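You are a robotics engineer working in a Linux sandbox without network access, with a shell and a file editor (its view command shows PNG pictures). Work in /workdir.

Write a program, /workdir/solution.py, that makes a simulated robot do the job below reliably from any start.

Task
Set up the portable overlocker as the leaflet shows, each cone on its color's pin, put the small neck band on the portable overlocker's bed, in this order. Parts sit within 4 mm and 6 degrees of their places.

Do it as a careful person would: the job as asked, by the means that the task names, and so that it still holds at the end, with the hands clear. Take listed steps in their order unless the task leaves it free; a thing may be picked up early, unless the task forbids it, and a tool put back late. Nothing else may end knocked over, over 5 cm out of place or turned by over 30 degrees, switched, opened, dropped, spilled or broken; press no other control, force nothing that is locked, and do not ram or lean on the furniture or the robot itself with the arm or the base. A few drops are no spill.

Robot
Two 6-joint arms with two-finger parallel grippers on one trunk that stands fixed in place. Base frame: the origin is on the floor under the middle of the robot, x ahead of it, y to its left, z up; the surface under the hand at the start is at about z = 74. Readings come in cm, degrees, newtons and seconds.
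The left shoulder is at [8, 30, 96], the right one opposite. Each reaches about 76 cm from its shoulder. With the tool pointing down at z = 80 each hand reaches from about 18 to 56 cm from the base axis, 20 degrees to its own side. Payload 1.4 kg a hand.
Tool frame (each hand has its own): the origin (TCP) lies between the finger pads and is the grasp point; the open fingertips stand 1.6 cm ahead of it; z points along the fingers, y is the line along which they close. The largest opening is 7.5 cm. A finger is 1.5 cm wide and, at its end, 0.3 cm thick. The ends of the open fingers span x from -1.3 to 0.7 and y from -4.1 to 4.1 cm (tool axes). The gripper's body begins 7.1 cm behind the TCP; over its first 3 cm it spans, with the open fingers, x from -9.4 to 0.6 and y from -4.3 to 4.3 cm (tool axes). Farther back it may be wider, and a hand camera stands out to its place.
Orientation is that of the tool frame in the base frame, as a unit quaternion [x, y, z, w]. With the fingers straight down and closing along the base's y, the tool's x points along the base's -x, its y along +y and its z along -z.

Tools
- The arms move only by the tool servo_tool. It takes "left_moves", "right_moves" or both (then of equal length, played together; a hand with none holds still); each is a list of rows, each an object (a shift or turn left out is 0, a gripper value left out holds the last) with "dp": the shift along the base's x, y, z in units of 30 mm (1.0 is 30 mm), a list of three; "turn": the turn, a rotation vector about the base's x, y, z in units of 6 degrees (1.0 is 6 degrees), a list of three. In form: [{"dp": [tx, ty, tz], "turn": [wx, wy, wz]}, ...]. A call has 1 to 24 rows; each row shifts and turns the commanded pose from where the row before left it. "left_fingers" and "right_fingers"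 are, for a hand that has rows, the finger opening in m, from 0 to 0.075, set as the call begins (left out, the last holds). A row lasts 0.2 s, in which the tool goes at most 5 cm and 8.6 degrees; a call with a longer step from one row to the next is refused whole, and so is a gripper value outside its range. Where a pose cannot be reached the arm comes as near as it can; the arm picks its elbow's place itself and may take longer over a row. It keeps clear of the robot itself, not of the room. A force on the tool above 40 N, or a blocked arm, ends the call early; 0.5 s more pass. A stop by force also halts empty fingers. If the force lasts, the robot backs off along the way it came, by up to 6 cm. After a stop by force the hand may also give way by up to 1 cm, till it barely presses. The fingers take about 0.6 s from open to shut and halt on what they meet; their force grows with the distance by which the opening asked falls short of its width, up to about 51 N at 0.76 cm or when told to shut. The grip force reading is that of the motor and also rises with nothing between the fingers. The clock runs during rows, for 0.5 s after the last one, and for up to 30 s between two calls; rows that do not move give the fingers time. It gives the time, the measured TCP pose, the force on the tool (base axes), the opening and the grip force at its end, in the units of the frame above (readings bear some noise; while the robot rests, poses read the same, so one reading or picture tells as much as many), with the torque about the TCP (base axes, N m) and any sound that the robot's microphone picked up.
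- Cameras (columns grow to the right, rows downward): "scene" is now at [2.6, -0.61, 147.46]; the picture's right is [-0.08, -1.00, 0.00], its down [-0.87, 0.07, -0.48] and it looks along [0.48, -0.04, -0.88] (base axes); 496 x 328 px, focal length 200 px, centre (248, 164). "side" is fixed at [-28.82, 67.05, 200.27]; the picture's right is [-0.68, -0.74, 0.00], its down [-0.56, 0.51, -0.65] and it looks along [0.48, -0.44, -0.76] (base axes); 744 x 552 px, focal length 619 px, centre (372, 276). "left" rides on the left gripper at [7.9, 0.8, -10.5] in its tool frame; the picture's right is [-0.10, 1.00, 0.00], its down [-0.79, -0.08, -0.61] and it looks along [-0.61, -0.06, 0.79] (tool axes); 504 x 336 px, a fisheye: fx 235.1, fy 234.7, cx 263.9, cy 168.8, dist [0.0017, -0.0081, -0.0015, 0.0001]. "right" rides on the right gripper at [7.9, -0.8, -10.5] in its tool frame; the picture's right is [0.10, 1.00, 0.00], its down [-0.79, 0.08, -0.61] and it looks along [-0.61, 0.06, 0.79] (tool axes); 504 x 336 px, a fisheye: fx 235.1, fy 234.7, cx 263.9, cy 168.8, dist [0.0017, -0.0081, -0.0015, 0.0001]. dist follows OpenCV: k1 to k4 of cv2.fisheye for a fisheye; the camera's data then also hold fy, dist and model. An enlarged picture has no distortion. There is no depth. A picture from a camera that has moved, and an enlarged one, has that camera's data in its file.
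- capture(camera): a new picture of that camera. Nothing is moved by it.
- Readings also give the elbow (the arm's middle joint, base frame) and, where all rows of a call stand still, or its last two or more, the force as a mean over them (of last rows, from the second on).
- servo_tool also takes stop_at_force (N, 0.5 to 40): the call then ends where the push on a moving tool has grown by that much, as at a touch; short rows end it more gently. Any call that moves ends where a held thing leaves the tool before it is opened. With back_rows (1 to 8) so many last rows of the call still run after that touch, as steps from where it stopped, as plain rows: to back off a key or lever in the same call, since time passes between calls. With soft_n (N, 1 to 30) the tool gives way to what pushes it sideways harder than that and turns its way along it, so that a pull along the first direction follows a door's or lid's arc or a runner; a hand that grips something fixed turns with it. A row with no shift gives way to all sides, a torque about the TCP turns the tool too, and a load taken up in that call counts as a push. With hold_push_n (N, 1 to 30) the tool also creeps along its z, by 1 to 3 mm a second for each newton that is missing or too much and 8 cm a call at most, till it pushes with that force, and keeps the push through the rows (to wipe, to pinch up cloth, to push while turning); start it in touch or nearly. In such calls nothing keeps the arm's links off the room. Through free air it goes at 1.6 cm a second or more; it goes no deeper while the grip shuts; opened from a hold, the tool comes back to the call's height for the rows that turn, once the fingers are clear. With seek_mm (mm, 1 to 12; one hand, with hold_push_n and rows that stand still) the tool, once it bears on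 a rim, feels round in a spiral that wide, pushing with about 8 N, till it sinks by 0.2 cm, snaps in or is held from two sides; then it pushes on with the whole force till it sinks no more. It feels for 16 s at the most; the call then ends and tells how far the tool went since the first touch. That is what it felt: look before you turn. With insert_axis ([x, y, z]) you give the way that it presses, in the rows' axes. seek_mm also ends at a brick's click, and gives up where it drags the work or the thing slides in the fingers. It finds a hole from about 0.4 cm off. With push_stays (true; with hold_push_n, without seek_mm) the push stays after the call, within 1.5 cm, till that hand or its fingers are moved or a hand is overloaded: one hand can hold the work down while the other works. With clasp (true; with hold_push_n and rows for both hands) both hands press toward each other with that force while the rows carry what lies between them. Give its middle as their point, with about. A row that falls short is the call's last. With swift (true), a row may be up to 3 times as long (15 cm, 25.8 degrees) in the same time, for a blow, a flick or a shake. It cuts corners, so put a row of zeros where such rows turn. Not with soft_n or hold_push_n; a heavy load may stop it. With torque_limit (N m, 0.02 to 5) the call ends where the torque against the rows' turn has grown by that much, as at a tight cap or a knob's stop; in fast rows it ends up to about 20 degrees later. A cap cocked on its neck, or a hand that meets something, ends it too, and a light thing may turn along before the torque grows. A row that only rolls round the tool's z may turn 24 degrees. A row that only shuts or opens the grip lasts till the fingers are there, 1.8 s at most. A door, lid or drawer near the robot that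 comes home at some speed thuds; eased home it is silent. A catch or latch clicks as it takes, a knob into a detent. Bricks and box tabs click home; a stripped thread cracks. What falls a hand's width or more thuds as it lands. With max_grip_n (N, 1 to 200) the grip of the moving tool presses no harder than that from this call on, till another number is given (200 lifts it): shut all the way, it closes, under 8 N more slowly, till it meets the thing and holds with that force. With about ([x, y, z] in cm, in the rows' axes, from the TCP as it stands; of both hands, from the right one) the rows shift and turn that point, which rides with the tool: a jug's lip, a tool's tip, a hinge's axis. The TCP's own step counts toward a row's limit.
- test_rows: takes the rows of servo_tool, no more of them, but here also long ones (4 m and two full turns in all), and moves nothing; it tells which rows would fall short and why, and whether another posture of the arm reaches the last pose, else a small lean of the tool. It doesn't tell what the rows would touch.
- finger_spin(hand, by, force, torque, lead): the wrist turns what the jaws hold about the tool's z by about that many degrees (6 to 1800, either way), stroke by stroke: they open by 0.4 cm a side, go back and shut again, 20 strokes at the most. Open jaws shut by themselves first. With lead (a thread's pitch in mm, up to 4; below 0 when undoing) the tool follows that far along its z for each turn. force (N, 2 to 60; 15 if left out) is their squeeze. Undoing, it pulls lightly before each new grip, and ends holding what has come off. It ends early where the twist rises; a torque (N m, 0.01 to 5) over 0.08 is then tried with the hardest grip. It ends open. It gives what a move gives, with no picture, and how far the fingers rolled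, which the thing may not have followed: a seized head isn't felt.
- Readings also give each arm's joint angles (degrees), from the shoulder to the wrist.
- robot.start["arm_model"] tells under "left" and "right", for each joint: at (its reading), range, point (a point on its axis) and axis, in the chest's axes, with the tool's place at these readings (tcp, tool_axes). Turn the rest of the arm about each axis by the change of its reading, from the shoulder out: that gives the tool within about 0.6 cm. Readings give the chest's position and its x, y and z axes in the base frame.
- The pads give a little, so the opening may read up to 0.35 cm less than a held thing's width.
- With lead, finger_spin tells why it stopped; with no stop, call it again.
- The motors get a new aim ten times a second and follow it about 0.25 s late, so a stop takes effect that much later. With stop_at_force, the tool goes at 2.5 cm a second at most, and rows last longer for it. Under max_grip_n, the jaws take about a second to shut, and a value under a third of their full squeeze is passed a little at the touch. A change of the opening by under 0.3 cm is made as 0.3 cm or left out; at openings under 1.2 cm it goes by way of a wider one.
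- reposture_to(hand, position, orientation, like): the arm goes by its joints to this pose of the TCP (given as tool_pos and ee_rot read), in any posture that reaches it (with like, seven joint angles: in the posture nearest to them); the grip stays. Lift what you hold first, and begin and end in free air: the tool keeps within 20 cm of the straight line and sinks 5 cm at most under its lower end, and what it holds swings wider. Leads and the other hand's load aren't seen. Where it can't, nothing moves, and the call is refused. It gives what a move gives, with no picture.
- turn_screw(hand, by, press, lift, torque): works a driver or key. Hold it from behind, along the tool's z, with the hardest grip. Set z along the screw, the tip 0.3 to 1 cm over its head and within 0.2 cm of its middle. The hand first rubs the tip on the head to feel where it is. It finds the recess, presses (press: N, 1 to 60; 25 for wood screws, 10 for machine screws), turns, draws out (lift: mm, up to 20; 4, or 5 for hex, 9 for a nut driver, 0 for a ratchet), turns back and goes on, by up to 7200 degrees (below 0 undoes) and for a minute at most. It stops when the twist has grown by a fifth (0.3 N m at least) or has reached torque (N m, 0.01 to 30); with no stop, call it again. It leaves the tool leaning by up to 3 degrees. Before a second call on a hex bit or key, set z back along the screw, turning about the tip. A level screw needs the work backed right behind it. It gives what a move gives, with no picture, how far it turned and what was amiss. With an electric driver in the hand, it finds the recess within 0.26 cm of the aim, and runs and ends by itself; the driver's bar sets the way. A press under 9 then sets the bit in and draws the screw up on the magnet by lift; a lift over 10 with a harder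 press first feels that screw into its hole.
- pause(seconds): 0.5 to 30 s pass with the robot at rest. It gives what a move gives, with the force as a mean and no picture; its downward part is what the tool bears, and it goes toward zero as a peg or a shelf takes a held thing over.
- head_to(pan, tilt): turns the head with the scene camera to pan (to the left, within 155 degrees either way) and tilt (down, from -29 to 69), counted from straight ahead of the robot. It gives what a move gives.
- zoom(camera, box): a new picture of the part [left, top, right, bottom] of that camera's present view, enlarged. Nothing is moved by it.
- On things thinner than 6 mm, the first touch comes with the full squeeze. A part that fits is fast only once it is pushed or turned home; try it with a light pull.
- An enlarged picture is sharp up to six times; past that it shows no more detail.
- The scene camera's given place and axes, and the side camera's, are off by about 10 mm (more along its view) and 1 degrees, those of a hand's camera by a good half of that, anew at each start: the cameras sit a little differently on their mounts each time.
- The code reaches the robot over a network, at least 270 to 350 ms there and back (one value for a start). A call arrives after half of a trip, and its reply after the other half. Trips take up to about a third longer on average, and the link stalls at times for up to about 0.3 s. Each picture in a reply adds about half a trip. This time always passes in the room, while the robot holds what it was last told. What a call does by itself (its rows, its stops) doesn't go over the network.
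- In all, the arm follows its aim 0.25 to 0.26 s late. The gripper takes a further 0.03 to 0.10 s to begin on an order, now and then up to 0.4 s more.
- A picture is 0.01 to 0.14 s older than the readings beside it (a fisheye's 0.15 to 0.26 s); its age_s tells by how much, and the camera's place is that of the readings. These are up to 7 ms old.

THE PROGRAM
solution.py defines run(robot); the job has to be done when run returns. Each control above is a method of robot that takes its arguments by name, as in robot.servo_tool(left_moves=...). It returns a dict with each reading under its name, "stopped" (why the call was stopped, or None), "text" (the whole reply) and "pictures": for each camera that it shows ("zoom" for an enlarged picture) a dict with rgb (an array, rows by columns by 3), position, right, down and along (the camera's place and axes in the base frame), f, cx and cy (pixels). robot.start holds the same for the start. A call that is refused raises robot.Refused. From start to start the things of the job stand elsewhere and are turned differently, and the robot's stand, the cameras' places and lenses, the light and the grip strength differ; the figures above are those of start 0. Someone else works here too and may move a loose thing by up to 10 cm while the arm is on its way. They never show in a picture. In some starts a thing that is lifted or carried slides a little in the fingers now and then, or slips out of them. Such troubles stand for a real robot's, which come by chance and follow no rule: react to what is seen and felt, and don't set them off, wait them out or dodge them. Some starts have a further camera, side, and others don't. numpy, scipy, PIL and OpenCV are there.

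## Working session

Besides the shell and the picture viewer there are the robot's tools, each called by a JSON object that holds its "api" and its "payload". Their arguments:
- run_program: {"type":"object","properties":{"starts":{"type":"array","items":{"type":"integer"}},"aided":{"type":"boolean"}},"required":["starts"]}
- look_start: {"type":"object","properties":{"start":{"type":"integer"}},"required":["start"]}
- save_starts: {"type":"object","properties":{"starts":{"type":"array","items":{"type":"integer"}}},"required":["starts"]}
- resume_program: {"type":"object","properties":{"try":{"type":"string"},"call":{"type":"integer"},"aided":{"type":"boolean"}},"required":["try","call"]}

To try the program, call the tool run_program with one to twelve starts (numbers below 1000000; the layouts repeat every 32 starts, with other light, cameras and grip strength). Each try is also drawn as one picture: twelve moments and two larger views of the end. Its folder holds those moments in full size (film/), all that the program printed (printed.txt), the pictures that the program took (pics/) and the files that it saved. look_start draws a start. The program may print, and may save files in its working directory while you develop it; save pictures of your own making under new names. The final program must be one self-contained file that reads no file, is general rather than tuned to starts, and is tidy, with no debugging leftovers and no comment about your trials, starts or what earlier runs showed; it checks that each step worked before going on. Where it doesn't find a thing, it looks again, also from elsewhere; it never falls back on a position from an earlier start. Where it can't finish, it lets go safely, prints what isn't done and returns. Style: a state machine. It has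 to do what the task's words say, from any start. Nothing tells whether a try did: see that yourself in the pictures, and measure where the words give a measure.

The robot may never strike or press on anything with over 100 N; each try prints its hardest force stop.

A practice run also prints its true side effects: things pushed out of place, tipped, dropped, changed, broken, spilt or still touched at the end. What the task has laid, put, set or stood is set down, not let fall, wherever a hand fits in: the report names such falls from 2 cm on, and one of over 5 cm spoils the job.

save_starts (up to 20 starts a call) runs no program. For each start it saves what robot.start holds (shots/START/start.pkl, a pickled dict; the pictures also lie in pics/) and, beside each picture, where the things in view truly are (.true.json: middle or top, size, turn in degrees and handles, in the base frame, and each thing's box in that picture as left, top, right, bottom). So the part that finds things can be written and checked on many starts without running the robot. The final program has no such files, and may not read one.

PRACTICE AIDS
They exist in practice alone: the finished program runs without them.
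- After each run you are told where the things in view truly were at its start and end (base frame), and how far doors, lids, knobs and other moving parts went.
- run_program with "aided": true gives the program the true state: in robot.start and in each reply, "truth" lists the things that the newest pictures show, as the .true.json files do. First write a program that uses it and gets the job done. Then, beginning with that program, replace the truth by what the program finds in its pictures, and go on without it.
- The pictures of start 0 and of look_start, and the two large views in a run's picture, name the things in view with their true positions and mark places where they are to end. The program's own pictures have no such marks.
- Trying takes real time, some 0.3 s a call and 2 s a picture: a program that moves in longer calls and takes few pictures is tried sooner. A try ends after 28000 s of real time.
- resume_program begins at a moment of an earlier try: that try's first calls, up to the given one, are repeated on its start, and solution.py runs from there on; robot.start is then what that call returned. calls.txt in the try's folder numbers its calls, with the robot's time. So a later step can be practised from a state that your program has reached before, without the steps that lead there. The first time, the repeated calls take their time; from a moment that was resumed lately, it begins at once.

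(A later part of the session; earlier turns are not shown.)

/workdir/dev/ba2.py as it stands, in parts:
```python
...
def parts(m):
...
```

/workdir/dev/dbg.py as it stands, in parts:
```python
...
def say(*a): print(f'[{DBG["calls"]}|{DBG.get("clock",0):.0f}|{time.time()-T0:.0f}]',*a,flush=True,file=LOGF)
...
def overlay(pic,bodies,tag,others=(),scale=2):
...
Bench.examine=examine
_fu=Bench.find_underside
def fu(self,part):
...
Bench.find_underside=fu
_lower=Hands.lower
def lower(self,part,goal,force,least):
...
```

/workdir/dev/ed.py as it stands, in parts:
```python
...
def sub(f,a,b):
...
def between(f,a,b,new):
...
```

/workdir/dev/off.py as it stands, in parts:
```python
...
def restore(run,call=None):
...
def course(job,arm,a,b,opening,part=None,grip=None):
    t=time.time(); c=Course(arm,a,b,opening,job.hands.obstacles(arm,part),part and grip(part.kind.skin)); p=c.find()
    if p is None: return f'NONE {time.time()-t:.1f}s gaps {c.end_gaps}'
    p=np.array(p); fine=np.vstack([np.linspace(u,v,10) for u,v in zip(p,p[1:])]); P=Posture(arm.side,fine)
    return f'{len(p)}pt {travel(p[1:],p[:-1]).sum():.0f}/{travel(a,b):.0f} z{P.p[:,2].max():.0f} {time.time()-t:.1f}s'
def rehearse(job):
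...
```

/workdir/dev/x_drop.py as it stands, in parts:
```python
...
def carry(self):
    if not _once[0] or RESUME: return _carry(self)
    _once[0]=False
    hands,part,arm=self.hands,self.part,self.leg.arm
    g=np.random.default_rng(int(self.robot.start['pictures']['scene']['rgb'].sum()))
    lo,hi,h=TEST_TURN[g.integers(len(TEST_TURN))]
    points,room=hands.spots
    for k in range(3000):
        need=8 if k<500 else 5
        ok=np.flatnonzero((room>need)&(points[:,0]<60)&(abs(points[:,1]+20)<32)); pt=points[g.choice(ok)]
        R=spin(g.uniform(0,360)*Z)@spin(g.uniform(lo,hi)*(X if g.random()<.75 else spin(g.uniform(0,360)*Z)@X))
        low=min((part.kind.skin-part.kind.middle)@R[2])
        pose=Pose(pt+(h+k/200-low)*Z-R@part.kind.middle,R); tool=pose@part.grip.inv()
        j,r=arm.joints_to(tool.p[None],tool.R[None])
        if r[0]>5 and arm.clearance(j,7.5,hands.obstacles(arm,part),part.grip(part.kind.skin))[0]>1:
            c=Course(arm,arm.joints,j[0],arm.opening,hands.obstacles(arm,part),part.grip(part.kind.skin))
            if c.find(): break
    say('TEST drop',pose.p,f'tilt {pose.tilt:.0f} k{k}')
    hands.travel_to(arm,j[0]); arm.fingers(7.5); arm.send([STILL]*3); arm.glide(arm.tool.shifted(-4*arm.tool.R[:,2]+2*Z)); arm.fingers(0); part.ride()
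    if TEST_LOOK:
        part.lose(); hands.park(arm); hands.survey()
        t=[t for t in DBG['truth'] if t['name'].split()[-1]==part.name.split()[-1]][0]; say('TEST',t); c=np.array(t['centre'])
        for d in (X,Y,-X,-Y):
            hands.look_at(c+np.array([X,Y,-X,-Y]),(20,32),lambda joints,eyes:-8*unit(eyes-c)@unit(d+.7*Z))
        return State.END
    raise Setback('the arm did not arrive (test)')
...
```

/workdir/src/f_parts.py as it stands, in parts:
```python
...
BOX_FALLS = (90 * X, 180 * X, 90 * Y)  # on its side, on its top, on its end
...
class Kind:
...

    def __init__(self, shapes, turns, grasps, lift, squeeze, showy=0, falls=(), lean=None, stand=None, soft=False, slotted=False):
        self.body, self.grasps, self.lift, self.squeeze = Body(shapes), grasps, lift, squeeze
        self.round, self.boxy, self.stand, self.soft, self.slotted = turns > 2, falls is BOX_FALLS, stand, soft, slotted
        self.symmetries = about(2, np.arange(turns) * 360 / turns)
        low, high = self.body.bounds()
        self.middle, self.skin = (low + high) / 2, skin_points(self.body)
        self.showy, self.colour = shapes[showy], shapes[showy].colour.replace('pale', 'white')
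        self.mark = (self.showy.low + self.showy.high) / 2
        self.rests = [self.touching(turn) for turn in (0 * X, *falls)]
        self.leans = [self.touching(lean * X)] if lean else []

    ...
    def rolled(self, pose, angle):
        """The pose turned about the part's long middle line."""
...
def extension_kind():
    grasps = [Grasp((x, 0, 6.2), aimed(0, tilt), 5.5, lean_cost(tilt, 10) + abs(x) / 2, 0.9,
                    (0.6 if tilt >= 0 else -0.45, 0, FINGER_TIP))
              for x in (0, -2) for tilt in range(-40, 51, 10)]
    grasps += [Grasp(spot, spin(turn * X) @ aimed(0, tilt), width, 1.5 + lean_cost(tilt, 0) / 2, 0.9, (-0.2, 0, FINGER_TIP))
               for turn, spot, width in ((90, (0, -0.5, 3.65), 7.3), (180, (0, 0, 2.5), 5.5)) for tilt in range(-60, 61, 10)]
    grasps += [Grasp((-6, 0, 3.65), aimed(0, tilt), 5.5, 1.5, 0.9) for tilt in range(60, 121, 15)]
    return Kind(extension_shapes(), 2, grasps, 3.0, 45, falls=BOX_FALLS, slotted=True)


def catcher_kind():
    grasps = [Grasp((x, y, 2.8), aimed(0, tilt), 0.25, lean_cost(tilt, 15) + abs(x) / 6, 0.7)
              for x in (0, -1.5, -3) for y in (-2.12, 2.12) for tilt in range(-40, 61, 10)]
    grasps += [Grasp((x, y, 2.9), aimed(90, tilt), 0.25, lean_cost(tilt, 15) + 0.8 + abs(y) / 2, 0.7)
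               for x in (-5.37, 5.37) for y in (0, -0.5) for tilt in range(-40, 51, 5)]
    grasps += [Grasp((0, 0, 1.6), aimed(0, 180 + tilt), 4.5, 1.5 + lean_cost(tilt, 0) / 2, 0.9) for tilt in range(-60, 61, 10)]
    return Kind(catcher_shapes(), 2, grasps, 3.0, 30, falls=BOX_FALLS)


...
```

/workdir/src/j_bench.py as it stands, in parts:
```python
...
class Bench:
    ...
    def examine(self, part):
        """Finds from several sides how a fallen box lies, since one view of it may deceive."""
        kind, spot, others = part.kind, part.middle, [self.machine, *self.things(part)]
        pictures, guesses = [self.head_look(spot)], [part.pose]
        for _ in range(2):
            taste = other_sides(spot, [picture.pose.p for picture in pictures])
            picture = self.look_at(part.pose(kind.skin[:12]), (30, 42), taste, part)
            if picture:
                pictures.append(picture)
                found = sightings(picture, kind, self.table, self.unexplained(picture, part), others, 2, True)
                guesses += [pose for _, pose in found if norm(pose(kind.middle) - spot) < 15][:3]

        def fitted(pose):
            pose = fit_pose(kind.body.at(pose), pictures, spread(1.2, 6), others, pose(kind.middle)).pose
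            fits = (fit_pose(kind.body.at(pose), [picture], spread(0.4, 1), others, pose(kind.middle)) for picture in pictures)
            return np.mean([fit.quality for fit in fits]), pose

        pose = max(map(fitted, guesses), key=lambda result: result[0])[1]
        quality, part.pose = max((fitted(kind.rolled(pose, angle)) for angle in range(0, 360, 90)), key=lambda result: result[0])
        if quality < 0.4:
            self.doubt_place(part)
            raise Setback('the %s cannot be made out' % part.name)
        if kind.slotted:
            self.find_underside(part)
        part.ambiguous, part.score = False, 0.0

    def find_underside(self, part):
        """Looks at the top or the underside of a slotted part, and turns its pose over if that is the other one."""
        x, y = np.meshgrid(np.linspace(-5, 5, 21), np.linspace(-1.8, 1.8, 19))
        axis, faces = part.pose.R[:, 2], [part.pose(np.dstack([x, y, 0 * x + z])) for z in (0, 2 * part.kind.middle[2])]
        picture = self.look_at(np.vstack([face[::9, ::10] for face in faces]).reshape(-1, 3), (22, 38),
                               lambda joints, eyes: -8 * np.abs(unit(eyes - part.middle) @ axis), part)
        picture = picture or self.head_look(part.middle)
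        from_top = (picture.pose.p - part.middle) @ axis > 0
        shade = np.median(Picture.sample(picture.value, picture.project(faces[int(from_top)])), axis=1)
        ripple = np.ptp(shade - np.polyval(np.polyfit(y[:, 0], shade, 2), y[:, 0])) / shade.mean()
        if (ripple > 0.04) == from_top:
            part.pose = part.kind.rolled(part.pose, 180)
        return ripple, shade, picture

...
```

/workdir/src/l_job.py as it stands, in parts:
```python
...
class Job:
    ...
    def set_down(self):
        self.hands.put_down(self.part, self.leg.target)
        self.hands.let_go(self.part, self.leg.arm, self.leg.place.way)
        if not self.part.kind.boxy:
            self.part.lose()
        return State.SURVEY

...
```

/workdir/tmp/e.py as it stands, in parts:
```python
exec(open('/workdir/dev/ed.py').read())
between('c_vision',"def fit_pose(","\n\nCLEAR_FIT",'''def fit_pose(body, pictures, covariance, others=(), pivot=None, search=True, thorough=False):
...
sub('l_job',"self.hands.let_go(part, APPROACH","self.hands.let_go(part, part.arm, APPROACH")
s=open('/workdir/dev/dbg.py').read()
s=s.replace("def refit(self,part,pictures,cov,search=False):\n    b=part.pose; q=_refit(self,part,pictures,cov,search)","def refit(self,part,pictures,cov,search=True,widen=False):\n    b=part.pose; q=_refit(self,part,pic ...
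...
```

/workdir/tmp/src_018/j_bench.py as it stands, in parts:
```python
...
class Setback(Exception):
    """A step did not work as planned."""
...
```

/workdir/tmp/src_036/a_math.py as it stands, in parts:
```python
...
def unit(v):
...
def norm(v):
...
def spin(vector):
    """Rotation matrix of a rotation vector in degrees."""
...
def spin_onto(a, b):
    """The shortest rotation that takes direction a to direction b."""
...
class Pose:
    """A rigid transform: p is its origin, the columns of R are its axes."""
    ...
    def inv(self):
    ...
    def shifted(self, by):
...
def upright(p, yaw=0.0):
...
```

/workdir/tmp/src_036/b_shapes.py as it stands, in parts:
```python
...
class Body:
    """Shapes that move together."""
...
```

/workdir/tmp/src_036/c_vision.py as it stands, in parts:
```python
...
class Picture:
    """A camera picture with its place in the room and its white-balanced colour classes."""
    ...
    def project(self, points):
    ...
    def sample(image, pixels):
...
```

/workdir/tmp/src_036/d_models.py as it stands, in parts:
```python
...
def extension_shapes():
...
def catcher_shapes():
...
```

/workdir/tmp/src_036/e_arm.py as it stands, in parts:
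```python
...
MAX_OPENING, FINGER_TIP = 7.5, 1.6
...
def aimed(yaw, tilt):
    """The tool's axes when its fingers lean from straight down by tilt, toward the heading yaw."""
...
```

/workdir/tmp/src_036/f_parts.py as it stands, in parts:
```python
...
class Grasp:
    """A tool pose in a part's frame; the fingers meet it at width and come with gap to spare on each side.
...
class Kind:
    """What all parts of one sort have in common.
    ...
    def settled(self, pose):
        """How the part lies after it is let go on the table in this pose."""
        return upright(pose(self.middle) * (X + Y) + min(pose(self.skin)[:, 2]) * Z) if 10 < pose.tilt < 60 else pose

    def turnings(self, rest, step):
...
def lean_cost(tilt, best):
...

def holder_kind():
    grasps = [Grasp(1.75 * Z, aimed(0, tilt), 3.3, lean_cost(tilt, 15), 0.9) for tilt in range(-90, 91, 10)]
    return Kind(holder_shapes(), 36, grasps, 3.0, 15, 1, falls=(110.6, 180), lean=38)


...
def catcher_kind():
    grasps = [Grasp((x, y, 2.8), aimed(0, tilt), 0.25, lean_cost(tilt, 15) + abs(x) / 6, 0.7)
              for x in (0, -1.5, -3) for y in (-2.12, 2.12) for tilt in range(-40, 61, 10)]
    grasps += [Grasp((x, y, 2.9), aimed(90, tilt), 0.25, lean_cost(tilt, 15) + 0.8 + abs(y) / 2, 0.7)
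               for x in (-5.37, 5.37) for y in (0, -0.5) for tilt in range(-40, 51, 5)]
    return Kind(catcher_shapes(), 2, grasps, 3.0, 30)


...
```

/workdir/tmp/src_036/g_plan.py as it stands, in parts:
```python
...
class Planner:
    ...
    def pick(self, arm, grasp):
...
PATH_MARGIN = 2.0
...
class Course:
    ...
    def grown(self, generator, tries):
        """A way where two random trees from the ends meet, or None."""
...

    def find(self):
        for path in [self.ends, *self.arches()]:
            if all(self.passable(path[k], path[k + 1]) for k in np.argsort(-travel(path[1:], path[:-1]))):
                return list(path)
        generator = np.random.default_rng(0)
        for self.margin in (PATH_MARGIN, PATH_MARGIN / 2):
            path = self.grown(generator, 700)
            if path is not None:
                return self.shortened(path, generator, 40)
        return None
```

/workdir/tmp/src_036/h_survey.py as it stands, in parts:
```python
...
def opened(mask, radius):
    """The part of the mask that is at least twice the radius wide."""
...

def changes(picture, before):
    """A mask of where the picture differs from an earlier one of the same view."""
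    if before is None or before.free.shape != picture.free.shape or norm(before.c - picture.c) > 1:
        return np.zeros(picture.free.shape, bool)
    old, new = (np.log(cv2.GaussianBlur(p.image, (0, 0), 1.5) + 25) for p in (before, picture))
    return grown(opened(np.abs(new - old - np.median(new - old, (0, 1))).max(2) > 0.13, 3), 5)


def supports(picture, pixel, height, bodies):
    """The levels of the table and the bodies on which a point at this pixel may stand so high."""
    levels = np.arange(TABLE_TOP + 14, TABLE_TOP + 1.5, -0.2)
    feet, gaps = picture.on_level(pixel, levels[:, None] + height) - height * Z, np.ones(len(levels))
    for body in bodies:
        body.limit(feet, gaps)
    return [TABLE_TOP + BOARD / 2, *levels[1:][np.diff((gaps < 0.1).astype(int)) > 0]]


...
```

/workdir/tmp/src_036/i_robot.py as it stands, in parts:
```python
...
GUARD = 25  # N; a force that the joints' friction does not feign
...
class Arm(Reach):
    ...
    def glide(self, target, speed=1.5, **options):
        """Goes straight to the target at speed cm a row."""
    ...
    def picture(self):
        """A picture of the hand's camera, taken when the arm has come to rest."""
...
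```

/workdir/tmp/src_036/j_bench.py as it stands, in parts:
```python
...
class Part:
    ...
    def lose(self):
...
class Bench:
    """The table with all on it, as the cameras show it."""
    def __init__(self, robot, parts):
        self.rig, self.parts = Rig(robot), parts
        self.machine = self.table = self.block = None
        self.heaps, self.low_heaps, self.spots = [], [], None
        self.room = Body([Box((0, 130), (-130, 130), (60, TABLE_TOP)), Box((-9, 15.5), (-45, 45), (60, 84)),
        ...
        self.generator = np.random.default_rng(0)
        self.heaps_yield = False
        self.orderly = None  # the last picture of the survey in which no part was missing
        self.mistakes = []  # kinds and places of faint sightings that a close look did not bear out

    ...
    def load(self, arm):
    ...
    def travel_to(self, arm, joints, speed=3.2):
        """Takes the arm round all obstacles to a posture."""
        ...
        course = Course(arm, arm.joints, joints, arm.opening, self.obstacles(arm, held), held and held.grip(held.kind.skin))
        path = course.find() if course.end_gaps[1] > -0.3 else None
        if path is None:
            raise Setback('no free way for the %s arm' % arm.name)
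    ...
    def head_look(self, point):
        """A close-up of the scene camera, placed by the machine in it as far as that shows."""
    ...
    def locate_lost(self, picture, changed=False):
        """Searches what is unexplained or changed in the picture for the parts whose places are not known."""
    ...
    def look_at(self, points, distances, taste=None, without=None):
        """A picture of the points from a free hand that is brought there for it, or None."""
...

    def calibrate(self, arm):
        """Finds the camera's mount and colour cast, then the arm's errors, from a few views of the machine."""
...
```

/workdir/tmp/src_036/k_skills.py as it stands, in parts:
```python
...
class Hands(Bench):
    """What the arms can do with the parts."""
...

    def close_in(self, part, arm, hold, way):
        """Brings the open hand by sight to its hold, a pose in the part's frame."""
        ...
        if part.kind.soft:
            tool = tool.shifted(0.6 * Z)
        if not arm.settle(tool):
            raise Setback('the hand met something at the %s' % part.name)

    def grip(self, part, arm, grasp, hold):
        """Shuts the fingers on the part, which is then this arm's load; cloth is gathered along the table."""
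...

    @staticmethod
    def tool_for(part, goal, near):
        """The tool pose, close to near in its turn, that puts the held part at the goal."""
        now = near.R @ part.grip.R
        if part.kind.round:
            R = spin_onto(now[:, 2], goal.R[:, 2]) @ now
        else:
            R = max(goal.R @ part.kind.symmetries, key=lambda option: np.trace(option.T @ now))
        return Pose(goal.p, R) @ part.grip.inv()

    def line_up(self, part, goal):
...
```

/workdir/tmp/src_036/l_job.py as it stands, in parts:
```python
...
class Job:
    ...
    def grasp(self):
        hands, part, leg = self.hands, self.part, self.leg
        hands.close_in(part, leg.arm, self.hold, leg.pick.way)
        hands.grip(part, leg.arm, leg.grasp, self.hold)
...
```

View /workdir/tmp/m.png

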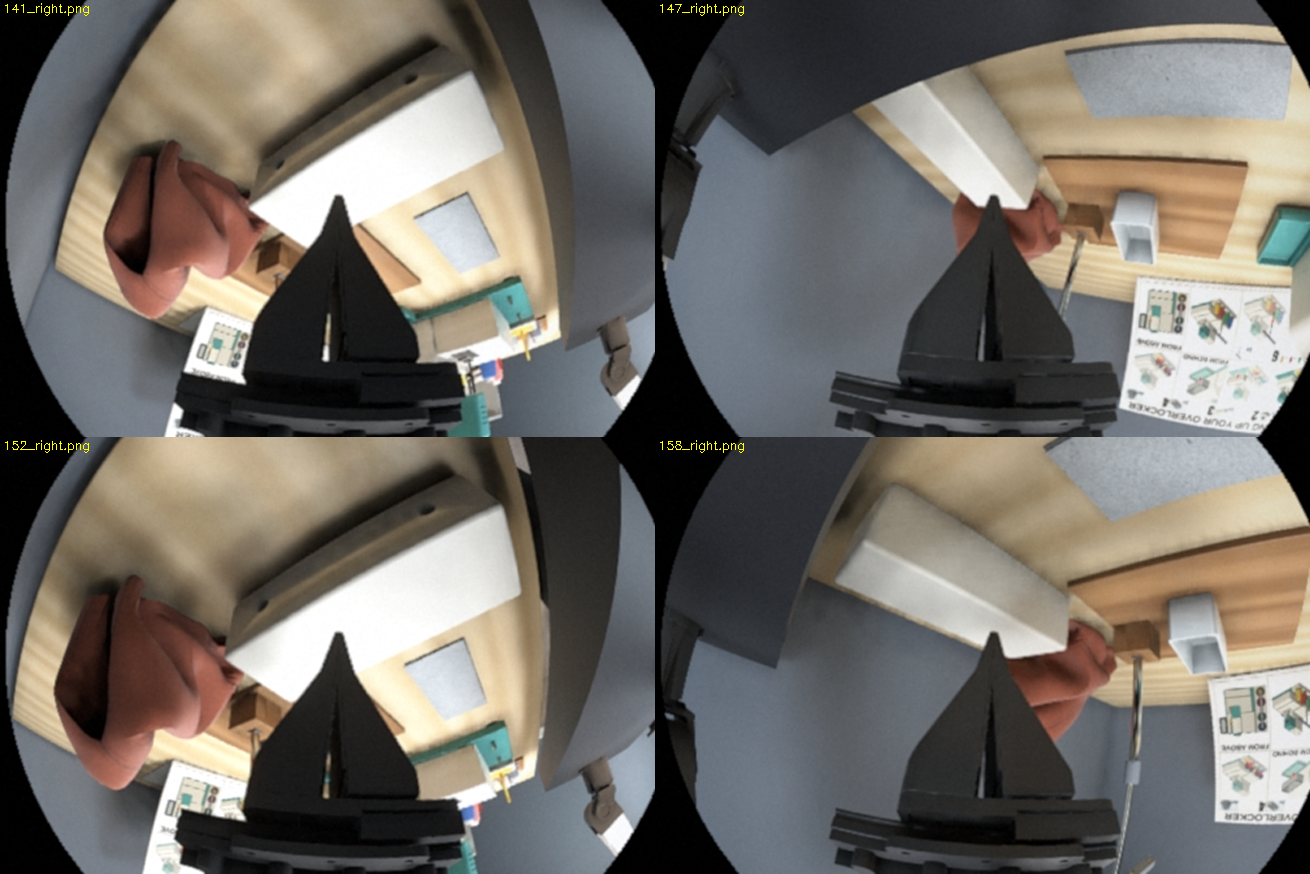

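```bash
cd /workdir; cat > tmp/holes.py <<'E'
import sys; sys.argv=sys.argv[:1]
exec(open('/workdir/dev/off.py').read())
class U(pickle.Unpickler):
    def find_class(s,m,n): return globals()[n] if n in globals() and not m.startswith(('numpy','scipy','builtins','copyreg')) else super().find_class(m,n)
def pits(picture,pose,z):
    x, y = np.meshgrid(np.arange(-45, 46) / 5, np.arange(-15, 16) / 5)
    face = Picture.sample(picture.value, picture.project(pose(np.dstack([x, y, 0 * x + z])))) + 0.03
    around = np.minimum(*(cv2.morphologyEx(face, cv2.MORPH_CLOSE, np.ones(size)) for size in ((1, 13), (13, 1))))
    depth = cv2.dilate(1 - face / around, np.ones((5, 7)))
    return np.minimum(depth[:, :-60], depth[:, 60:]).max(), face
def pictures(run):
    P={}
    for f in glob.glob(f'runs/{run}/pics/*.png'):
        if 'scene' in f or 'side' in f: continue
        rgb=cv2.imread(f)[...,::-1]; P[int(rgb.sum())]=f
    return P
ims=[]
for run in ['039_start22','038_start22','038_start28','037_start7','036_start60','036_start61','036_start62','035_start53','035_start54']:
    if not os.path.exists(f'runs/{run}/fits.pkl'): continue
    F=U(open(f'runs/{run}/fits.pkl','rb')).load(); P=pictures(run); seen=set()
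    for f in F:
        b=f['body']
        if len(b.shapes)!=1 or not hasattr(b.shapes[0],'high') or abs(b.shapes[0].high[0]-9.6)>.1: continue
        if f['fit'].quality<.45: continue
        for s,pose,white,bl in f['pics']:
            if s not in P or s in seen: continue
            seen.add(s); d=json.load(open(P[s][:-3]+'json')); d['rgb']=cv2.imread(P[s])[...,::-1].copy(); p=Picture(d,white); p.pose=pose
            for T in ([b.pose] if run=='039_start22' else [])+[f['fit'].pose]:
                c=unit(p.pose.p-T((0,0,3.65)))@T.R[:,2]
                if abs(c)<.3: continue
                v,face=pits(p,T,7.3*(c>0)); print(run[9:],P[s].split('/')[-1][:-4],f'c{c:.2f} {v:.3f}')
E
python tmp/holes.py | awk '{printf "%s | ", $0; if (NR%4==0) print ""}'
```

```text
22 141_right c0.56 0.391 | 22 141_right c0.63 0.089 | 22 147_right c-0.65 0.100 | 22 147_right c-0.64 0.096 | 
22 152_right c0.63 0.467 | 22 152_right c0.61 0.456 | 22 158_right c-0.73 0.099 | 22 158_right c-0.76 0.076 | 
22 090_right c0.68 0.102 | 22 093_right c0.62 0.197 | 22 097_right c0.59 0.161 | 22 119_right c0.41 0.041 | 
22 123_right c-0.52 0.065 | 22 114_zoom c-0.43 0.107 | 28 079_right c0.80 0.074 | 28 081_right c0.77 0.115 | 
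28 088_right c0.74 0.218 | 28 109_right c0.44 0.166 | 28 104_zoom c0.80 0.048 | 28 134_right c-0.36 0.167 | 
7 063_right c0.79 0.129 | 7 068_right c0.76 0.155 | 7 074_right c0.74 0.347 | 60 077_right c0.80 0.185 | 
60 079_right c0.76 0.175 | 60 085_right c0.71 0.137 | 60 091_right c0.71 0.051 | 60 095_right c0.72 0.251 | 
60 096_zoom c0.94 0.362 | 60 102_right c0.72 0.058 | 60 103_zoom c0.95 0.322 | 60 113_right c0.76 0.095 | 
60 114_zoom c0.95 0.404 | 60 118_right c0.82 0.049 | 60 120_zoom c0.95 0.630 | 61 073_right c0.77 0.115 | 
61 076_right c0.72 0.130 | 61 083_right c0.68 0.224 | 61 087_right c0.68 0.059 | 61 088_right c0.68 0.045 | 
61 089_zoom c0.91 0.317 | 61 092_right c0.68 0.045 | 61 093_zoom c0.90 0.322 | 61 102_right c0.72 0.062 | 
61 103_zoom c0.92 0.294 | 61 105_right c0.80 0.029 | 61 106_zoom c0.92 0.164 | 62 078_right c0.79 0.177 | 
62 080_right c0.74 0.166 | 62 085_right c0.69 0.174 | 62 089_right c0.69 0.094 | 62 090_right c0.69 0.066 | 
62 091_zoom c0.93 0.190 | 62 097_right c0.70 0.083 | 62 098_zoom c0.93 0.275 | 62 109_right c0.74 0.180 | 
62 110_zoom c0.94 0.410 | 62 112_right c0.81 0.058 | 62 113_zoom c0.94 0.243 | 53 078_right c0.69 0.235 | 
53 081_right c0.67 0.113 | 53 088_right c0.64 0.404 | 53 094_right c0.64 0.061 | 53 098_right c0.65 0.059 | 
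53 099_zoom c0.90 0.180 | 53 105_right c0.66 0.077 | 53 106_zoom c0.90 0.207 | 53 117_right c0.71 0.145 | 
53 118_zoom c0.91 0.236 | 53 123_right c0.76 0.077 | 53 124_zoom c0.91 0.040 | 54 077_right c0.68 0.143 | 
54 079_right c0.64 0.108 | 54 084_right c0.60 0.212 | 54 090_right c0.59 0.122 | 54 093_right c0.59 0.114 | 
54 094_zoom c0.91 0.316 | 54 100_right c0.59 0.057 | 54 101_zoom c0.91 0.248 | 54 112_right c0.64 0.048 | 
54 113_zoom c0.91 0.125 | 54 118_right c0.73 0.102 | 54 119_zoom c0.92 0.650 | 
```

```bash
cd /workdir; python - <<'E'
s=open('tmp/holes.py').read()
a=s.index('def pits'); b=s.index('def pictures')
s=s[:a]+'''def pits(picture,pose,z):
    x, y = np.meshgrid(np.arange(-42, 43) / 5, np.arange(-12, 13) / 5)
    face = Picture.sample(picture.value, picture.project(pose(np.dstack([x, y, 0 * x + z])))) + 0.05
    around = np.minimum(*(cv2.morphologyEx(face, cv2.MORPH_CLOSE, np.ones(size)) for size in ((1, 11), (11, 1))))
    depth = cv2.dilate((1 - face / around)[5:-5, 5:-5], np.ones((3, 5)))
    return np.minimum(depth[:, :-60], depth[:, 60:]).max(), face
'''+s[b:]
open('tmp/holes.py','w').write(s)
E
python tmp/holes.py | awk '{printf "%s | ", ($4>0.08 || $1==22) ? $0 : $4; if (NR%8==0) print ""}'
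```

```text
22 141_right c0.56 0.369 | 22 141_right c0.63 0.005 | 22 147_right c-0.65 0.073 | 22 147_right c-0.64 0.002 | 22 152_right c0.63 0.438 | 22 152_right c0.61 0.428 | 22 158_right c-0.73 0.043 | 22 158_right c-0.76 0.007 | 
22 090_right c0.68 0.007 | 22 093_right c0.62 0.003 | 22 097_right c0.59 0.003 | 22 119_right c0.41 0.000 | 22 123_right c-0.52 0.025 | 22 114_zoom c-0.43 0.083 | 0.006 | 0.002 | 
0.005 | 0.013 | 0.012 | 0.003 | 0.005 | 0.018 | 0.012 | 0.019 | 
0.014 | 0.013 | 0.009 | 0.006 | 0.014 | 0.016 | 0.014 | 0.010 | 
0.007 | 0.003 | 60 120_zoom c0.95 0.089 | 0.005 | 0.000 | 0.000 | 0.004 | 0.013 | 
0.026 | 0.002 | 0.006 | 0.007 | 0.009 | 0.000 | 0.005 | 0.018 | 
0.012 | 0.012 | 0.018 | 0.015 | 0.010 | 0.012 | 0.001 | 0.015 | 
0.000 | 0.002 | 0.005 | 0.005 | 0.004 | 0.000 | 0.000 | 0.000 | 
0.013 | 0.000 | 0.010 | 0.000 | 0.009 | 0.002 | 0.011 | 0.013 | 
0.012 | 0.005 | 0.000 | 0.000 | 0.003 | 0.000 | 0.000 | 0.004 | 
0.001 | 0.007 | 0.012 | 
```

```bash
cd /workdir; python - <<'E'
import json,glob
f=sorted(glob.glob('shots/0/pics/*scene*.true.json')+glob.glob('shots/0/*scene*.true.json'))[0]
d=json.load(open(f))
for t in (d if isinstance(d,list) else d.get('things',d)): print(t)
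E
sed -n 1,36p src/f_parts.py; sed -n 76,160p src/e_arm.py
```

```text
{'name': 'cone holder', 'centre': [27.5, 32.8, 76.5], 'size': [4.8, 4.6, 3.4], 'yaw': 90.0, 'tilt': 0, 'foot_top_z': [74.8, 78.2], 'box': [148, 203, 162, 216]}
{'name': 'thread cone', 'centre': [51.5, 24.0, 80.4], 'size': [5.7, 5.4, 11.3], 'yaw': 90.0, 'tilt': 0, 'foot_top_z': [74.8, 86.1], 'box': [171, 135, 190, 158]}
{'name': 'cone holder', 'centre': [27.5, 24.2, 76.5], 'size': [4.8, 4.6, 3.4], 'yaw': 90.0, 'tilt': 0, 'foot_top_z': [74.8, 78.2], 'box': [172, 201, 185, 214]}
{'name': 'thread cone', 'centre': [42.5, 33.0, 80.4], 'size': [5.7, 5.4, 11.3], 'yaw': 90.0, 'tilt': 0, 'foot_top_z': [74.8, 86.1], 'box': [144, 157, 166, 179]}
{'name': 'cone holder', 'centre': [25.2, 41.8, 75.7], 'size': [4.8, 4.6, 3.4], 'yaw': 60.0, 'tilt': 0, 'foot_top_z': [74.0, 77.4], 'box': [122, 212, 137, 225]}
{'name': 'thread cone', 'centre': [56.0, 32.2, 80.4], 'size': [5.7, 5.4, 11.3], 'yaw': -167.0, 'tilt': 0, 'foot_top_z': [74.8, 86.1], 'box': [155, 137, 171, 150]}
{'name': 'cone holder', 'centre': [34.5, 24.2, 76.5], 'size': [4.8, 4.6, 3.4], 'yaw': 90.0, 'tilt': 0, 'foot_top_z': [74.8, 78.2], 'box': [174, 183, 186, 196]}
{'name': 'thread cone', 'centre': [42.5, 24.0, 80.4], 'size': [5.7, 5.4, 11.3], 'yaw': 90.0, 'tilt': 0, 'foot_top_z': [74.8, 86.1], 'box': [169, 155, 188, 177]}
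{'name': 'thread tree', 'centre': [52.1, -41.1, 89.0], 'size': [26.4, 1.5, 28.4], 'yaw': 4.0, 'tilt': 1, 'foot_top_z': [74.8, 103.2], 'box': [343, 63, 384, 122]}
{'name': 'bed extension', 'centre': [51.0, -26.2, 78.4], 'size': [5.5, 19.2, 7.3], 'yaw': -86.0, 'tilt': 0, 'foot_top_z': [74.8, 82.1], 'box': [288, 117, 317, 165]}
{'name': 'trim catcher', 'centre': [51.6, -34.4, 76.8], 'size': [11.0, 4.5, 4.0], 'yaw': 4.0, 'tilt': 0, 'foot_top_z': [74.8, 78.8], 'box': [315, 129, 329, 153]}
{'name': 'small neck band', 'centre': [31.5, -29.3, 74.2], 'corners': [[28.3, -20.7, 74.1], [28.0, -37.2, 74.1], [34.9, -37.2, 74.2], [34.9, -20.7, 74.1]], 'top_z': 74.3, 'own_corners': [[28.0, -37.2, 74.1], [34.6, -37.3, 74.1], [34.9, -37.2, 74.2], [28.3, -37.2, 74.3]], 'lies_open': 0.55, 'box': [294, 177, 339, 196]}
{'name': "portable overlocker's bed", 'top': [31.7, -3.3, 83.5], 'size': [11.2, 20.0], 'yaw': 0.0}
{'name': 'cone board', 'centre': [40.0, 28.5, 75.1], 'size': [15.5, 33.0, 2.2], 'yaw': -90.0, 'tilt': 0, 'foot_top_z': [74.0, 76.2], 'box': [144, 143, 192, 222]}
{'name': 'fittings board', 'centre': [51.5, -33.4, 76.0], 'size': [21.0, 21.0, 4.0], 'yaw': -86.0, 'tilt': 0, 'foot_top_z': [74.0, 78.0], 'box': [286, 128, 347, 168]}
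{'name': 'grey cardigan', 'centre': [54.5, 50.9, 76.8], 'corners': [[47.0, 44.2, 74.5], [60.9, 42.4, 74.3], [61.3, 54.1, 74.8], [45.9, 54.7, 77.6]], 'top_z': 83.2, 'own_corners': [[55.3, 58.3, 74.3], [61.5, 43.0, 74.3], [54.4, 45.4, 74.5], [48.8, 51.1, 74.2]], 'lies_open': 0.16, 'neck': [60.3, 53.6, 74.2], 'box': [97, 131, 137, 169]}


# --------------------------------------------------------------------------- how each thing is taken

SHUT = 0.12  # fingers closer than this hold nothing
BOX_FALLS = (90 * X, 180 * X, 90 * Y)  # on its side, on its top, on its end


class Grasp:
    """A tool pose in a part's frame; the fingers meet it at width and come with gap to spare on each side.

    Its cost counts always, its sway only when the part is seated with it.
    """

    def __init__(self, spot, R, width, cost, gap=1.0, finger_point=(-0.1, 0, 1.1), sway=0.0):
        self.pose = Pose(spot - R @ finger_point, R)
        self.width, self.cost, self.sway = width, cost, sway
        self.opening = min(width + 2 * gap, MAX_OPENING)

    def holds(self, opening):
        return max(self.width - 0.8, SHUT) < opening < self.width + 0.8

    def at(self, pose):
        """The same grasp as it truly came about."""
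        other = copy(self)
        other.pose = pose
        return other


class Kind:
    """What all parts of one sort have in common.

    It is known by the shape that shows most of its colour; falls are the turns by which it may lie otherwise than upright.
    A part with a stand cannot stand upright without it; one that is let go with its lean falls upright.
    A slotted one has nothing but a slot along its underside to tell that from its top.
    """
        modes += [size * np.tile(row, (len(zero), 1)) for size, row in zip(LOCAL_ERROR, np.eye(6))]
        return np.stack(modes, -1)

    def link_balls(self):
        """Centres of the balls that stand for the links; LINK_RADII has their sizes."""
        motor = -4.5 * self.yaw_axis
        return np.stack([a + share * (b - a) for a, b, shares in (
            (self.shoulder, self.elbow, (0.3, 0.53, 0.76, 1)), (self.forearm, self.pitch, (0, 0.2, 0.4, 0.6, 0.8, 1)),
            (self.pitch, self.wrist, (0.5, 1)), (self.pitch + motor, self.wrist + motor, (0.5, 1))) for share in shares], 1)


LINK_RADII = np.array([4.5, 4.5, 5.5, 6, 6, 4.5, 4, 4, 4, 5, 5, 4.2, 3.8, 3.8])
USUAL_SAG = (1.7, 1.8)  # the first two modes, by which the arm gives way to its weight
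LOCAL_ERROR = np.array([0.1, 0.1, 0.1, 0.16, 0.16, 0.16])  # the last six modes, which hold only near one posture


def joints_for(side, p, R):
    """Joint angles for each tool pose, and by how many degrees they keep within their ranges."""
    p, R = np.reshape(p, (-1, 3)), np.reshape(R, (-1, 3, 3))
    wrist = p - R @ WRIST_TO_TCP - arm_base(side)
    azimuth, radius = np.degrees(np.arctan2(wrist[:, 1], wrist[:, 0])), np.hypot(wrist[:, 0], wrist[:, 1])
    local = about(2, -azimuth) @ R
    lean = (np.degrees(np.arctan2(local[:, 0, 2], local[:, 2, 2])) + 60) % 360 - 60
    rest = POINTING_DOWN @ about(1, 180 - lean) @ local
    yaw = np.degrees(np.arctan2(-rest[:, 1, 2], rest[:, 2, 2]))
    roll = np.degrees(np.arctan2(-rest[:, 0, 1], rest[:, 0, 0]))
    out, up = radius - 2 - WRIST_LINK * np.sin(np.radians(lean)), wrist[:, 2] - WRIST_LINK * np.cos(np.radians(lean))
    lower = np.hypot(FOREARM, FOREARM_OFFSET)
    cosine = (out ** 2 + up ** 2 - UPPER_ARM ** 2 - lower ** 2) / (2 * UPPER_ARM * lower)
    bend = np.arccos(np.clip(cosine, -1, 1))
    shoulder = np.degrees(np.arctan2(out, up) - np.arctan2(lower * np.sin(bend), UPPER_ARM + lower * np.cos(bend)))
    elbow = np.degrees(bend + np.arctan2(FOREARM_OFFSET, FOREARM))
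    joints = np.c_[azimuth, shoulder, elbow, lean - shoulder - elbow, yaw, roll]
    room = np.minimum(joints - JOINT_LOW, JOINT_HIGH - joints)
    room[:, 2] = np.minimum(room[:, 2], 400 * (1 - cosine) - 6)
    return joints, np.minimum(room.min(1), 2 * (radius - 10))


def finger_section(z):
    """A finger's thickness and the x of its slanted edge, at this z of the tool frame."""
    levels = [-7, -5.8, -4.5, -1.3, FINGER_TIP]
    return np.interp(z, levels, [2.8, 2.7, 2.15, 0.81, 0.29]), np.interp(z, levels, [-8.8, -8.4, -6.3, -3.1, -0.45])


@lru_cache(maxsize=None)
def hand_balls(side, opening):
    """Rows of x, y, z and radius of the balls that stand for the gripper and its camera."""
    balls = []
    for z in (1.43, 0.9, 0.2, -0.6, -1.5, -2.5, -3.6, -4.8, -6.2):
        thickness, edge = finger_section(z)
        radius = thickness / 2
        count = int(np.ceil((0.6 - edge - thickness) / max(0.55, 0.9 * thickness))) + 1
        balls += [(x, sign * (opening / 2 + radius), z, radius)
                  for x in np.linspace(edge + radius, 0.6 - radius, count) for sign in (1, -1)]
    balls += [(finger_section(z)[1] + 0.3, sign * (opening / 2 + 0.3), z, 0.3)
              for z in np.arange(-7, -0.5, 0.7) for sign in (1, -1)]
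    balls += [(x, y, -8.5, 1.7) for x in (-8, -5.6, -3.2, -0.8) for y in (-3, -1, 1, 3)]
    balls += [(x, y, -7.7, 0.8) for x in (-8.8, 0) for y in (-3.7, -1.9, 0, 1.9, 3.7)]
    balls += [(-4.4, 0, -11.6, 3.6), (-4.4, 0, -14.2, 3.6), (-8.2, 0, -11.3, 2.4), (8.5, 0.8 * side, -11.3, 2.3)]
    balls += [(x, 0.09 * x * side, -9.5 - 0.2 * x, 1.0) for x in (0.5, 2, 3.5, 5)]
    return np.array(balls)


@lru_cache(maxsize=None)
def hand_shapes(opening):
    """The gripper, as it hides things from a camera."""
    hulls = [[(x, y, z) for x in (-9.4, 0.6) for y in (-4.5, 4.5) for z in (-6.3, -10)],
             [(x, y, z) for x in (-9.5, -1.2) for y in (-3.2, 3.2) for z in (-9, -17)]]
    for sign in (1, -1):
        for levels in ((FINGER_TIP, -1.3), (-1.3, -4.5), (-4.5, -5.8), (-5.8, -8.5)):
            hulls.append([(x, sign * (opening / 2 + y), z) for z in levels for thickness, edge in [finger_section(z)]
                          for x in (edge, 0.6) for y in (0, thickness)])
    return [Hull(corners, 0.15) for corners in hulls]


def finger_edges(opening):
    """The fingers' outline as their own camera sees it."""
    shapes = []
    for sign in (1, -1):
        def line(corners, outward, weight=1.0):
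            return Wire([(x, sign * (opening / 2 + y), z) for x, y, z in corners], outward, 'dark', weight)
        shapes += [line([(0.6, 0.3, 1.45), (0.6, 0.81, -1.3), (0.6, 2.15, -4.5)], sign * Y),
                   line([(-0.76, 0, 1.2), (-1.88, 0.02, 0), (-3.3, 0.12, -1.5), (-4.63, 0.2, -3)], -sign * Y),
                   line([(0.6, 0.1, FINGER_TIP), (0.6, 0.2, FINGER_TIP)], Z, 4.0)]
    return shapes
```

```bash
cd /workdir; cat > tmp/e1.py <<'E'
exec(open('/workdir/dev/ed.py').read())
F='f_parts.py'
sub(F,'''    A slotted one has nothing but a slot along its underside to tell that from its top.
''','''    A holed one has nothing but two holes in its underside to tell that from its top.
''')
sub(F,"soft=False, slotted=False):","soft=False, holed=False):")
sub(F,"self.round, self.boxy, self.stand, self.soft, self.slotted = turns > 2, falls is BOX_FALLS, stand, soft, slotted","self.round, self.boxy, self.stand, self.soft, self.holed = turns > 2, falls is BOX_FALLS, stand, soft, holed")
sub(F,'''        return upright(pose(self.middle) * (X + Y) + min(pose(self.skin)[:, 2]) * Z) if 10 < pose.tilt < 60 else pose
''','''        foot = min(pose(self.skin), key=lambda point: point[2])
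        return Pose(foot, spin_onto(pose.R[:, 2], Z)) @ Pose(-foot) @ pose if 10 < pose.tilt < 60 else pose
''')
sub(F,'''def holder_kind():''','''def fallen_box_grasps(x, width, height):
    """Across a box that lies on its side, and one that lies on its top."""
    return [Grasp(spot, spin(turn * X) @ aimed(0, tilt), span, 1.5 + lean_cost(tilt, 0) / 2, 0.9, (-0.2, 0, FINGER_TIP))
            for turn, spot, span in ((90, (x, 2.2 - width / 2, height / 2), height), (180, (0, 0, 2.3), width))
            for tilt in range(-50, 51, 10)]


def holder_kind():''')
between(F,"    grasps += [Grasp(spot, spin(turn * X) @ aimed(0, tilt), width, 1.5 + lean_cost(tilt, 0) / 2","    grasps += [Grasp((-6, 0, 3.65)","")
sub(F,"return Kind(extension_shapes(), 2, grasps, 3.0, 45, falls=BOX_FALLS, slotted=True)","return Kind(extension_shapes(), 2, grasps + fallen_box_grasps(0, 5.5, 7.3), 3.0, 45, falls=BOX_FALLS, lean=25, holed=True)")
between(F,"    grasps += [Grasp((0, 0, 1.6), aimed(0, 180 + tilt)","    return Kind(catcher_shapes()","")
sub(F,"return Kind(catcher_shapes(), 2, grasps, 3.0, 30, falls=BOX_FALLS)","return Kind(catcher_shapes(), 2, grasps + fallen_box_grasps(-5.0, 4.5, 4.0), 3.0, 30, falls=BOX_FALLS, lean=30)")
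F='h_survey.py'
sub(F,'''def changes(picture, before):''','''def shows_holes(picture, pose):
    """Whether the bed extension has two dark holes, as far apart as its pegs, where its underside is at this pose."""
    x, y = np.meshgrid(np.arange(-42, 43) / 5, np.arange(-12, 13) / 5)
    face = Picture.sample(picture.value, picture.project(pose(np.dstack([x, y, 0 * x])))) + 0.05
    around = np.minimum(*(cv2.morphologyEx(face, cv2.MORPH_CLOSE, np.ones(size)) for size in ((1, 11), (11, 1))))
    depth = cv2.dilate((1 - face / around)[5:-5, 5:-5], np.ones((3, 5)))
    return np.minimum(depth[:, :-60], depth[:, 60:]).max() > 0.17


def changes(picture, before):''')
F='j_bench.py'
sub(F,"if kind.slotted:","if kind.holed:")
between(F,"    def find_underside(self, part):","    def calibrate(self, arm):",'''    def find_underside(self, part):
        """Looks at the top or the underside of a holed part, and turns its pose over if that is the other one."""
        axis, spot = part.pose.R[:, 2], part.middle
        picture = self.look_at(part.pose(part.kind.skin[:12]), (24, 38), lambda joints, eyes: -8 * abs(unit(eyes - spot) @ axis), part)
        picture = picture or self.head_look(spot)
        facing = part.kind.rolled(part.pose, 180 * ((picture.pose.p - spot) @ axis > 0))
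        part.pose = facing if shows_holes(picture, facing) else part.kind.rolled(facing, 180)

''')
sub(F,'''        path = course.find() if course.end_gaps[1] > -0.3 else None
''','''        path = course.find(self.generator, PATH_MARGIN / (1 + self.dead_ends)) if course.end_gaps[1] > -0.3 else None
        self.dead_ends = self.dead_ends + 1 if path is None else 0
''')
sub(F,'''        self.heaps_yield = False
''','''        self.heaps_yield = False
        self.dead_ends = 0  # searches for a way that have failed in a row
''')
F='g_plan.py'
sub(F,'''    def find(self):
        for path in''','''    def find(self, generator, margin):
        self.margin = margin
        for path in''')
sub(F,'''        generator = np.random.default_rng(0)
        for self.margin in (PATH_MARGIN, PATH_MARGIN / 2):''','''        for self.margin in (margin, margin / 2):''')
F='k_skills.py'
sub(F,'''            tool = tool.shifted(0.6 * Z)
''','''            tool = tool.shifted(0.6 * Z)
        elif tight:
            tool = self.straddle(arm, tool)
''')
sub(F,"def close_in(self, part, arm, hold, way):","def close_in(self, part, arm, hold, way, tight=False):")
sub(F,'''    def grip(self, part, arm, grasp, hold):''','''    @staticmethod
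    def straddle(arm, tool):
        """Gets the fingers round a part that only just fits: one goes down first and pushes it under the gap."""
        tip = Pose((0, MAX_OPENING / 2, FINGER_TIP))
        for aside, height, roll in ((0.6, 3.2, 11), (0.6, 1.4, 11), (-0.3, 1.4, 11), (-0.6, 1.4, 0)):
            if arm.glide((tool @ tip @ Pose(aside * Y, spin(roll * X)) @ tip.inv()).shifted(height * Z), 0.6, stop_at_force=GUARD)['stopped']:
                raise Setback('the %s hand met something' % arm.name)
        return tool @ Pose(-0.6 * Y)

    def grip(self, part, arm, grasp, hold):''')
F='l_job.py'
sub(F,"hands.close_in(part, leg.arm, self.hold, leg.pick.way)","hands.close_in(part, leg.arm, self.hold, leg.pick.way, leg.grasp.opening < leg.grasp.width + 0.5)")
sub(F,'''        if not self.part.kind.boxy:
            self.part.lose()
''','''        self.part.pose = self.part.kind.settled(self.part.pose)
        if not self.part.kind.boxy:
            self.part.lose()
''')
E
cat dev/ed.py; python tmp/e1.py; sed -i 's/p=c.find()/p=c.find(job.hands.generator,2.)/' dev/off.py; sed -i 's/c.find()/c.find(hands.generator,2.)/' dev/x_drop.py
python - <<'E'
s=open('/workdir/dev/dbg.py').read()
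a=s.index('_fu=Bench.find_underside'); b=s.index('_lower=Hands.lower')
s=s[:a]+'''_sh=shows_holes
def shows_holes(p,pose):
    r=_sh(p,pose); say('holes',r,f'facing {unit(p.pose.p-pose.p)@pose.R[:,2]:.2f}'); overlay(p,[Body(extension_shapes(),pose)],'under'); return r
'''+s[b:]
open('/workdir/dev/dbg.py','w').write(s)
E
grep -n "orderly\|changes(" src/*.py; python dev/off.py 038_start22@109 037_start7
```

```text
def _p(f): return '/workdir/'+f if '/' in f else f'/workdir/src/{f}.py'
def sub(f,a,b):
    f=_p(f); s=open(f).read(); assert s.count(a)==1,(f,a[:60],s.count(a)); open(f,'w').write(s.replace(a,b))
def between(f,a,b,new):
    f=_p(f); s=open(f).read(); assert s.count(a)==1,(f,a[:60],s.count(a)); i=s.index(a); j=s.index(b,i+1) if b else len(s); open(f,'w').write(s[:i]+new+s[j:])
src/h_survey.py:105:def changes(picture, before):
src/j_bench.py:69:        self.orderly = None  # the last picture of the survey in which no part was missing
src/j_bench.py:141:        self.locate_lost(picture, changes(picture, self.orderly))
src/j_bench.py:142:        if self.orderly is None or all(part.pose for part in self.parts):
src/j_bench.py:143:            self.orderly = picture
22 109 no way to bring the bed extension to its place 2sTraceback (most recent call last):
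  File "/workdir/tmp/e1.py", line 3, in <module>
    sub(F,'''    A slotted one has nothing but a slot along its underside to tell that from its top.
    ~~~^^^^^^^^^^^^^^^^^^^^^^^^^^^^^^^^^^^^^^^^^^^^^^^^^^^^^^^^^^^^^^^^^^^^^^^^^^^^^^^^^^^^^^^^^^^^^
    ''','''    A holed one has nothing but two holes in its underside to tell that from its top.
    ^^^^^^^^^^^^^^^^^^^^^^^^^^^^^^^^^^^^^^^^^^^^^^^^^^^^^^^^^^^^^^^^^^^^^^^^^^^^^^^^^^^^^^^^^^^^
    ''')
    ^^^^
  File "<string>", line 3, in sub
FileNotFoundError: [Errno 2] No such file or directory: '/workdir/src/f_parts.py.py'
Traceback (most recent call last):
  File "/workdir/dev/off.py", line 38, in <module>
    for c in map(int,calls.split(',')) if calls else snaps(run): print(run[9:],c,rehearse(restore(run,c)),flush=True)
                                                                                 ~~~~~~~~^^^^^^^^^^^^^^^^
  File "/workdir/dev/off.py", line 26, in rehearse
    try: job.plan()
         ~~~~~~~~^^
  File "/workdir/src/l_job.py", line 94, in plan
    if self.part.pose and self.part.ambiguous and not self.held:
                          ^^^^^^^^^^^^^^^^^^^
AttributeError: 'Part' object has no attribute 'ambiguous'
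```

```bash
cd /workdir; sed -i "s/^F='\(.*\)\.py'/F='\1'/" tmp/e1.py; cat >> tmp/e1.py <<'E'
F='h_survey'
between(F,"def changes(picture, before):","def supports(",'''class Impression:
    """What is kept of a picture to tell later where the same view has changed."""

    def __init__(self, picture):
        self.centre, self.tones = picture.c, np.log(cv2.GaussianBlur(picture.image, (0, 0), 1.5) + 25)

    def changes(self, before):
        if before is None or before.tones.shape != self.tones.shape or norm(before.centre - self.centre) > 1:
            return False
        change = self.tones - before.tones
        return grown(opened(np.abs(change - np.median(change, (0, 1))).max(2) > 0.13, 3), 5)


''')
F='j_bench'
sub(F,"# the last picture of the survey in which no part was missing","# the impression of the last survey in which no part was missing")
sub(F,"        self.locate_lost(picture, changes(picture, self.orderly))\n","        impression = Impression(picture)\n        self.locate_lost(picture, impression.changes(self.orderly))\n")
sub(F,"self.orderly = picture","self.orderly = impression")
E
python tmp/e1.py; rm -f runs/037_*/snap* ; ls runs/*/snap*; cat > tmp/p1.py <<'E'
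import sys; sys.argv=sys.argv[:1]
exec(open('/workdir/dev/off.py').read())
job=restore('038_start22',109); job.hands.dead_ends=0
print(job.hands.parts[0].pose.p,job.hands.parts[0].pose.R); print(rehearse(job))
E
python tmp/p1.py
```

```text
runs/032_start12/snap101.pkl
runs/032_start12/snap108.pkl
runs/032_start12/snap115.pkl
runs/032_start12/snap122.pkl
runs/032_start12/snap129.pkl
runs/032_start12/snap54.pkl
runs/034_start17/snap62.pkl
runs/038_start22/snap109.pkl
runs/038_start22/snap68.pkl
runs/038_start22/snap91.pkl
runs/038_start28/snap105.pkl
runs/038_start28/snap59.pkl
runs/038_start28/snap83.pkl
[ 27.09 -22.31  76.63] [[-1.   -0.01 -0.02]
 [ 0.02 -0.03 -1.  ]
 [ 0.01 -1.    0.03]]
no way to bring the bed extension to its place 2s
```

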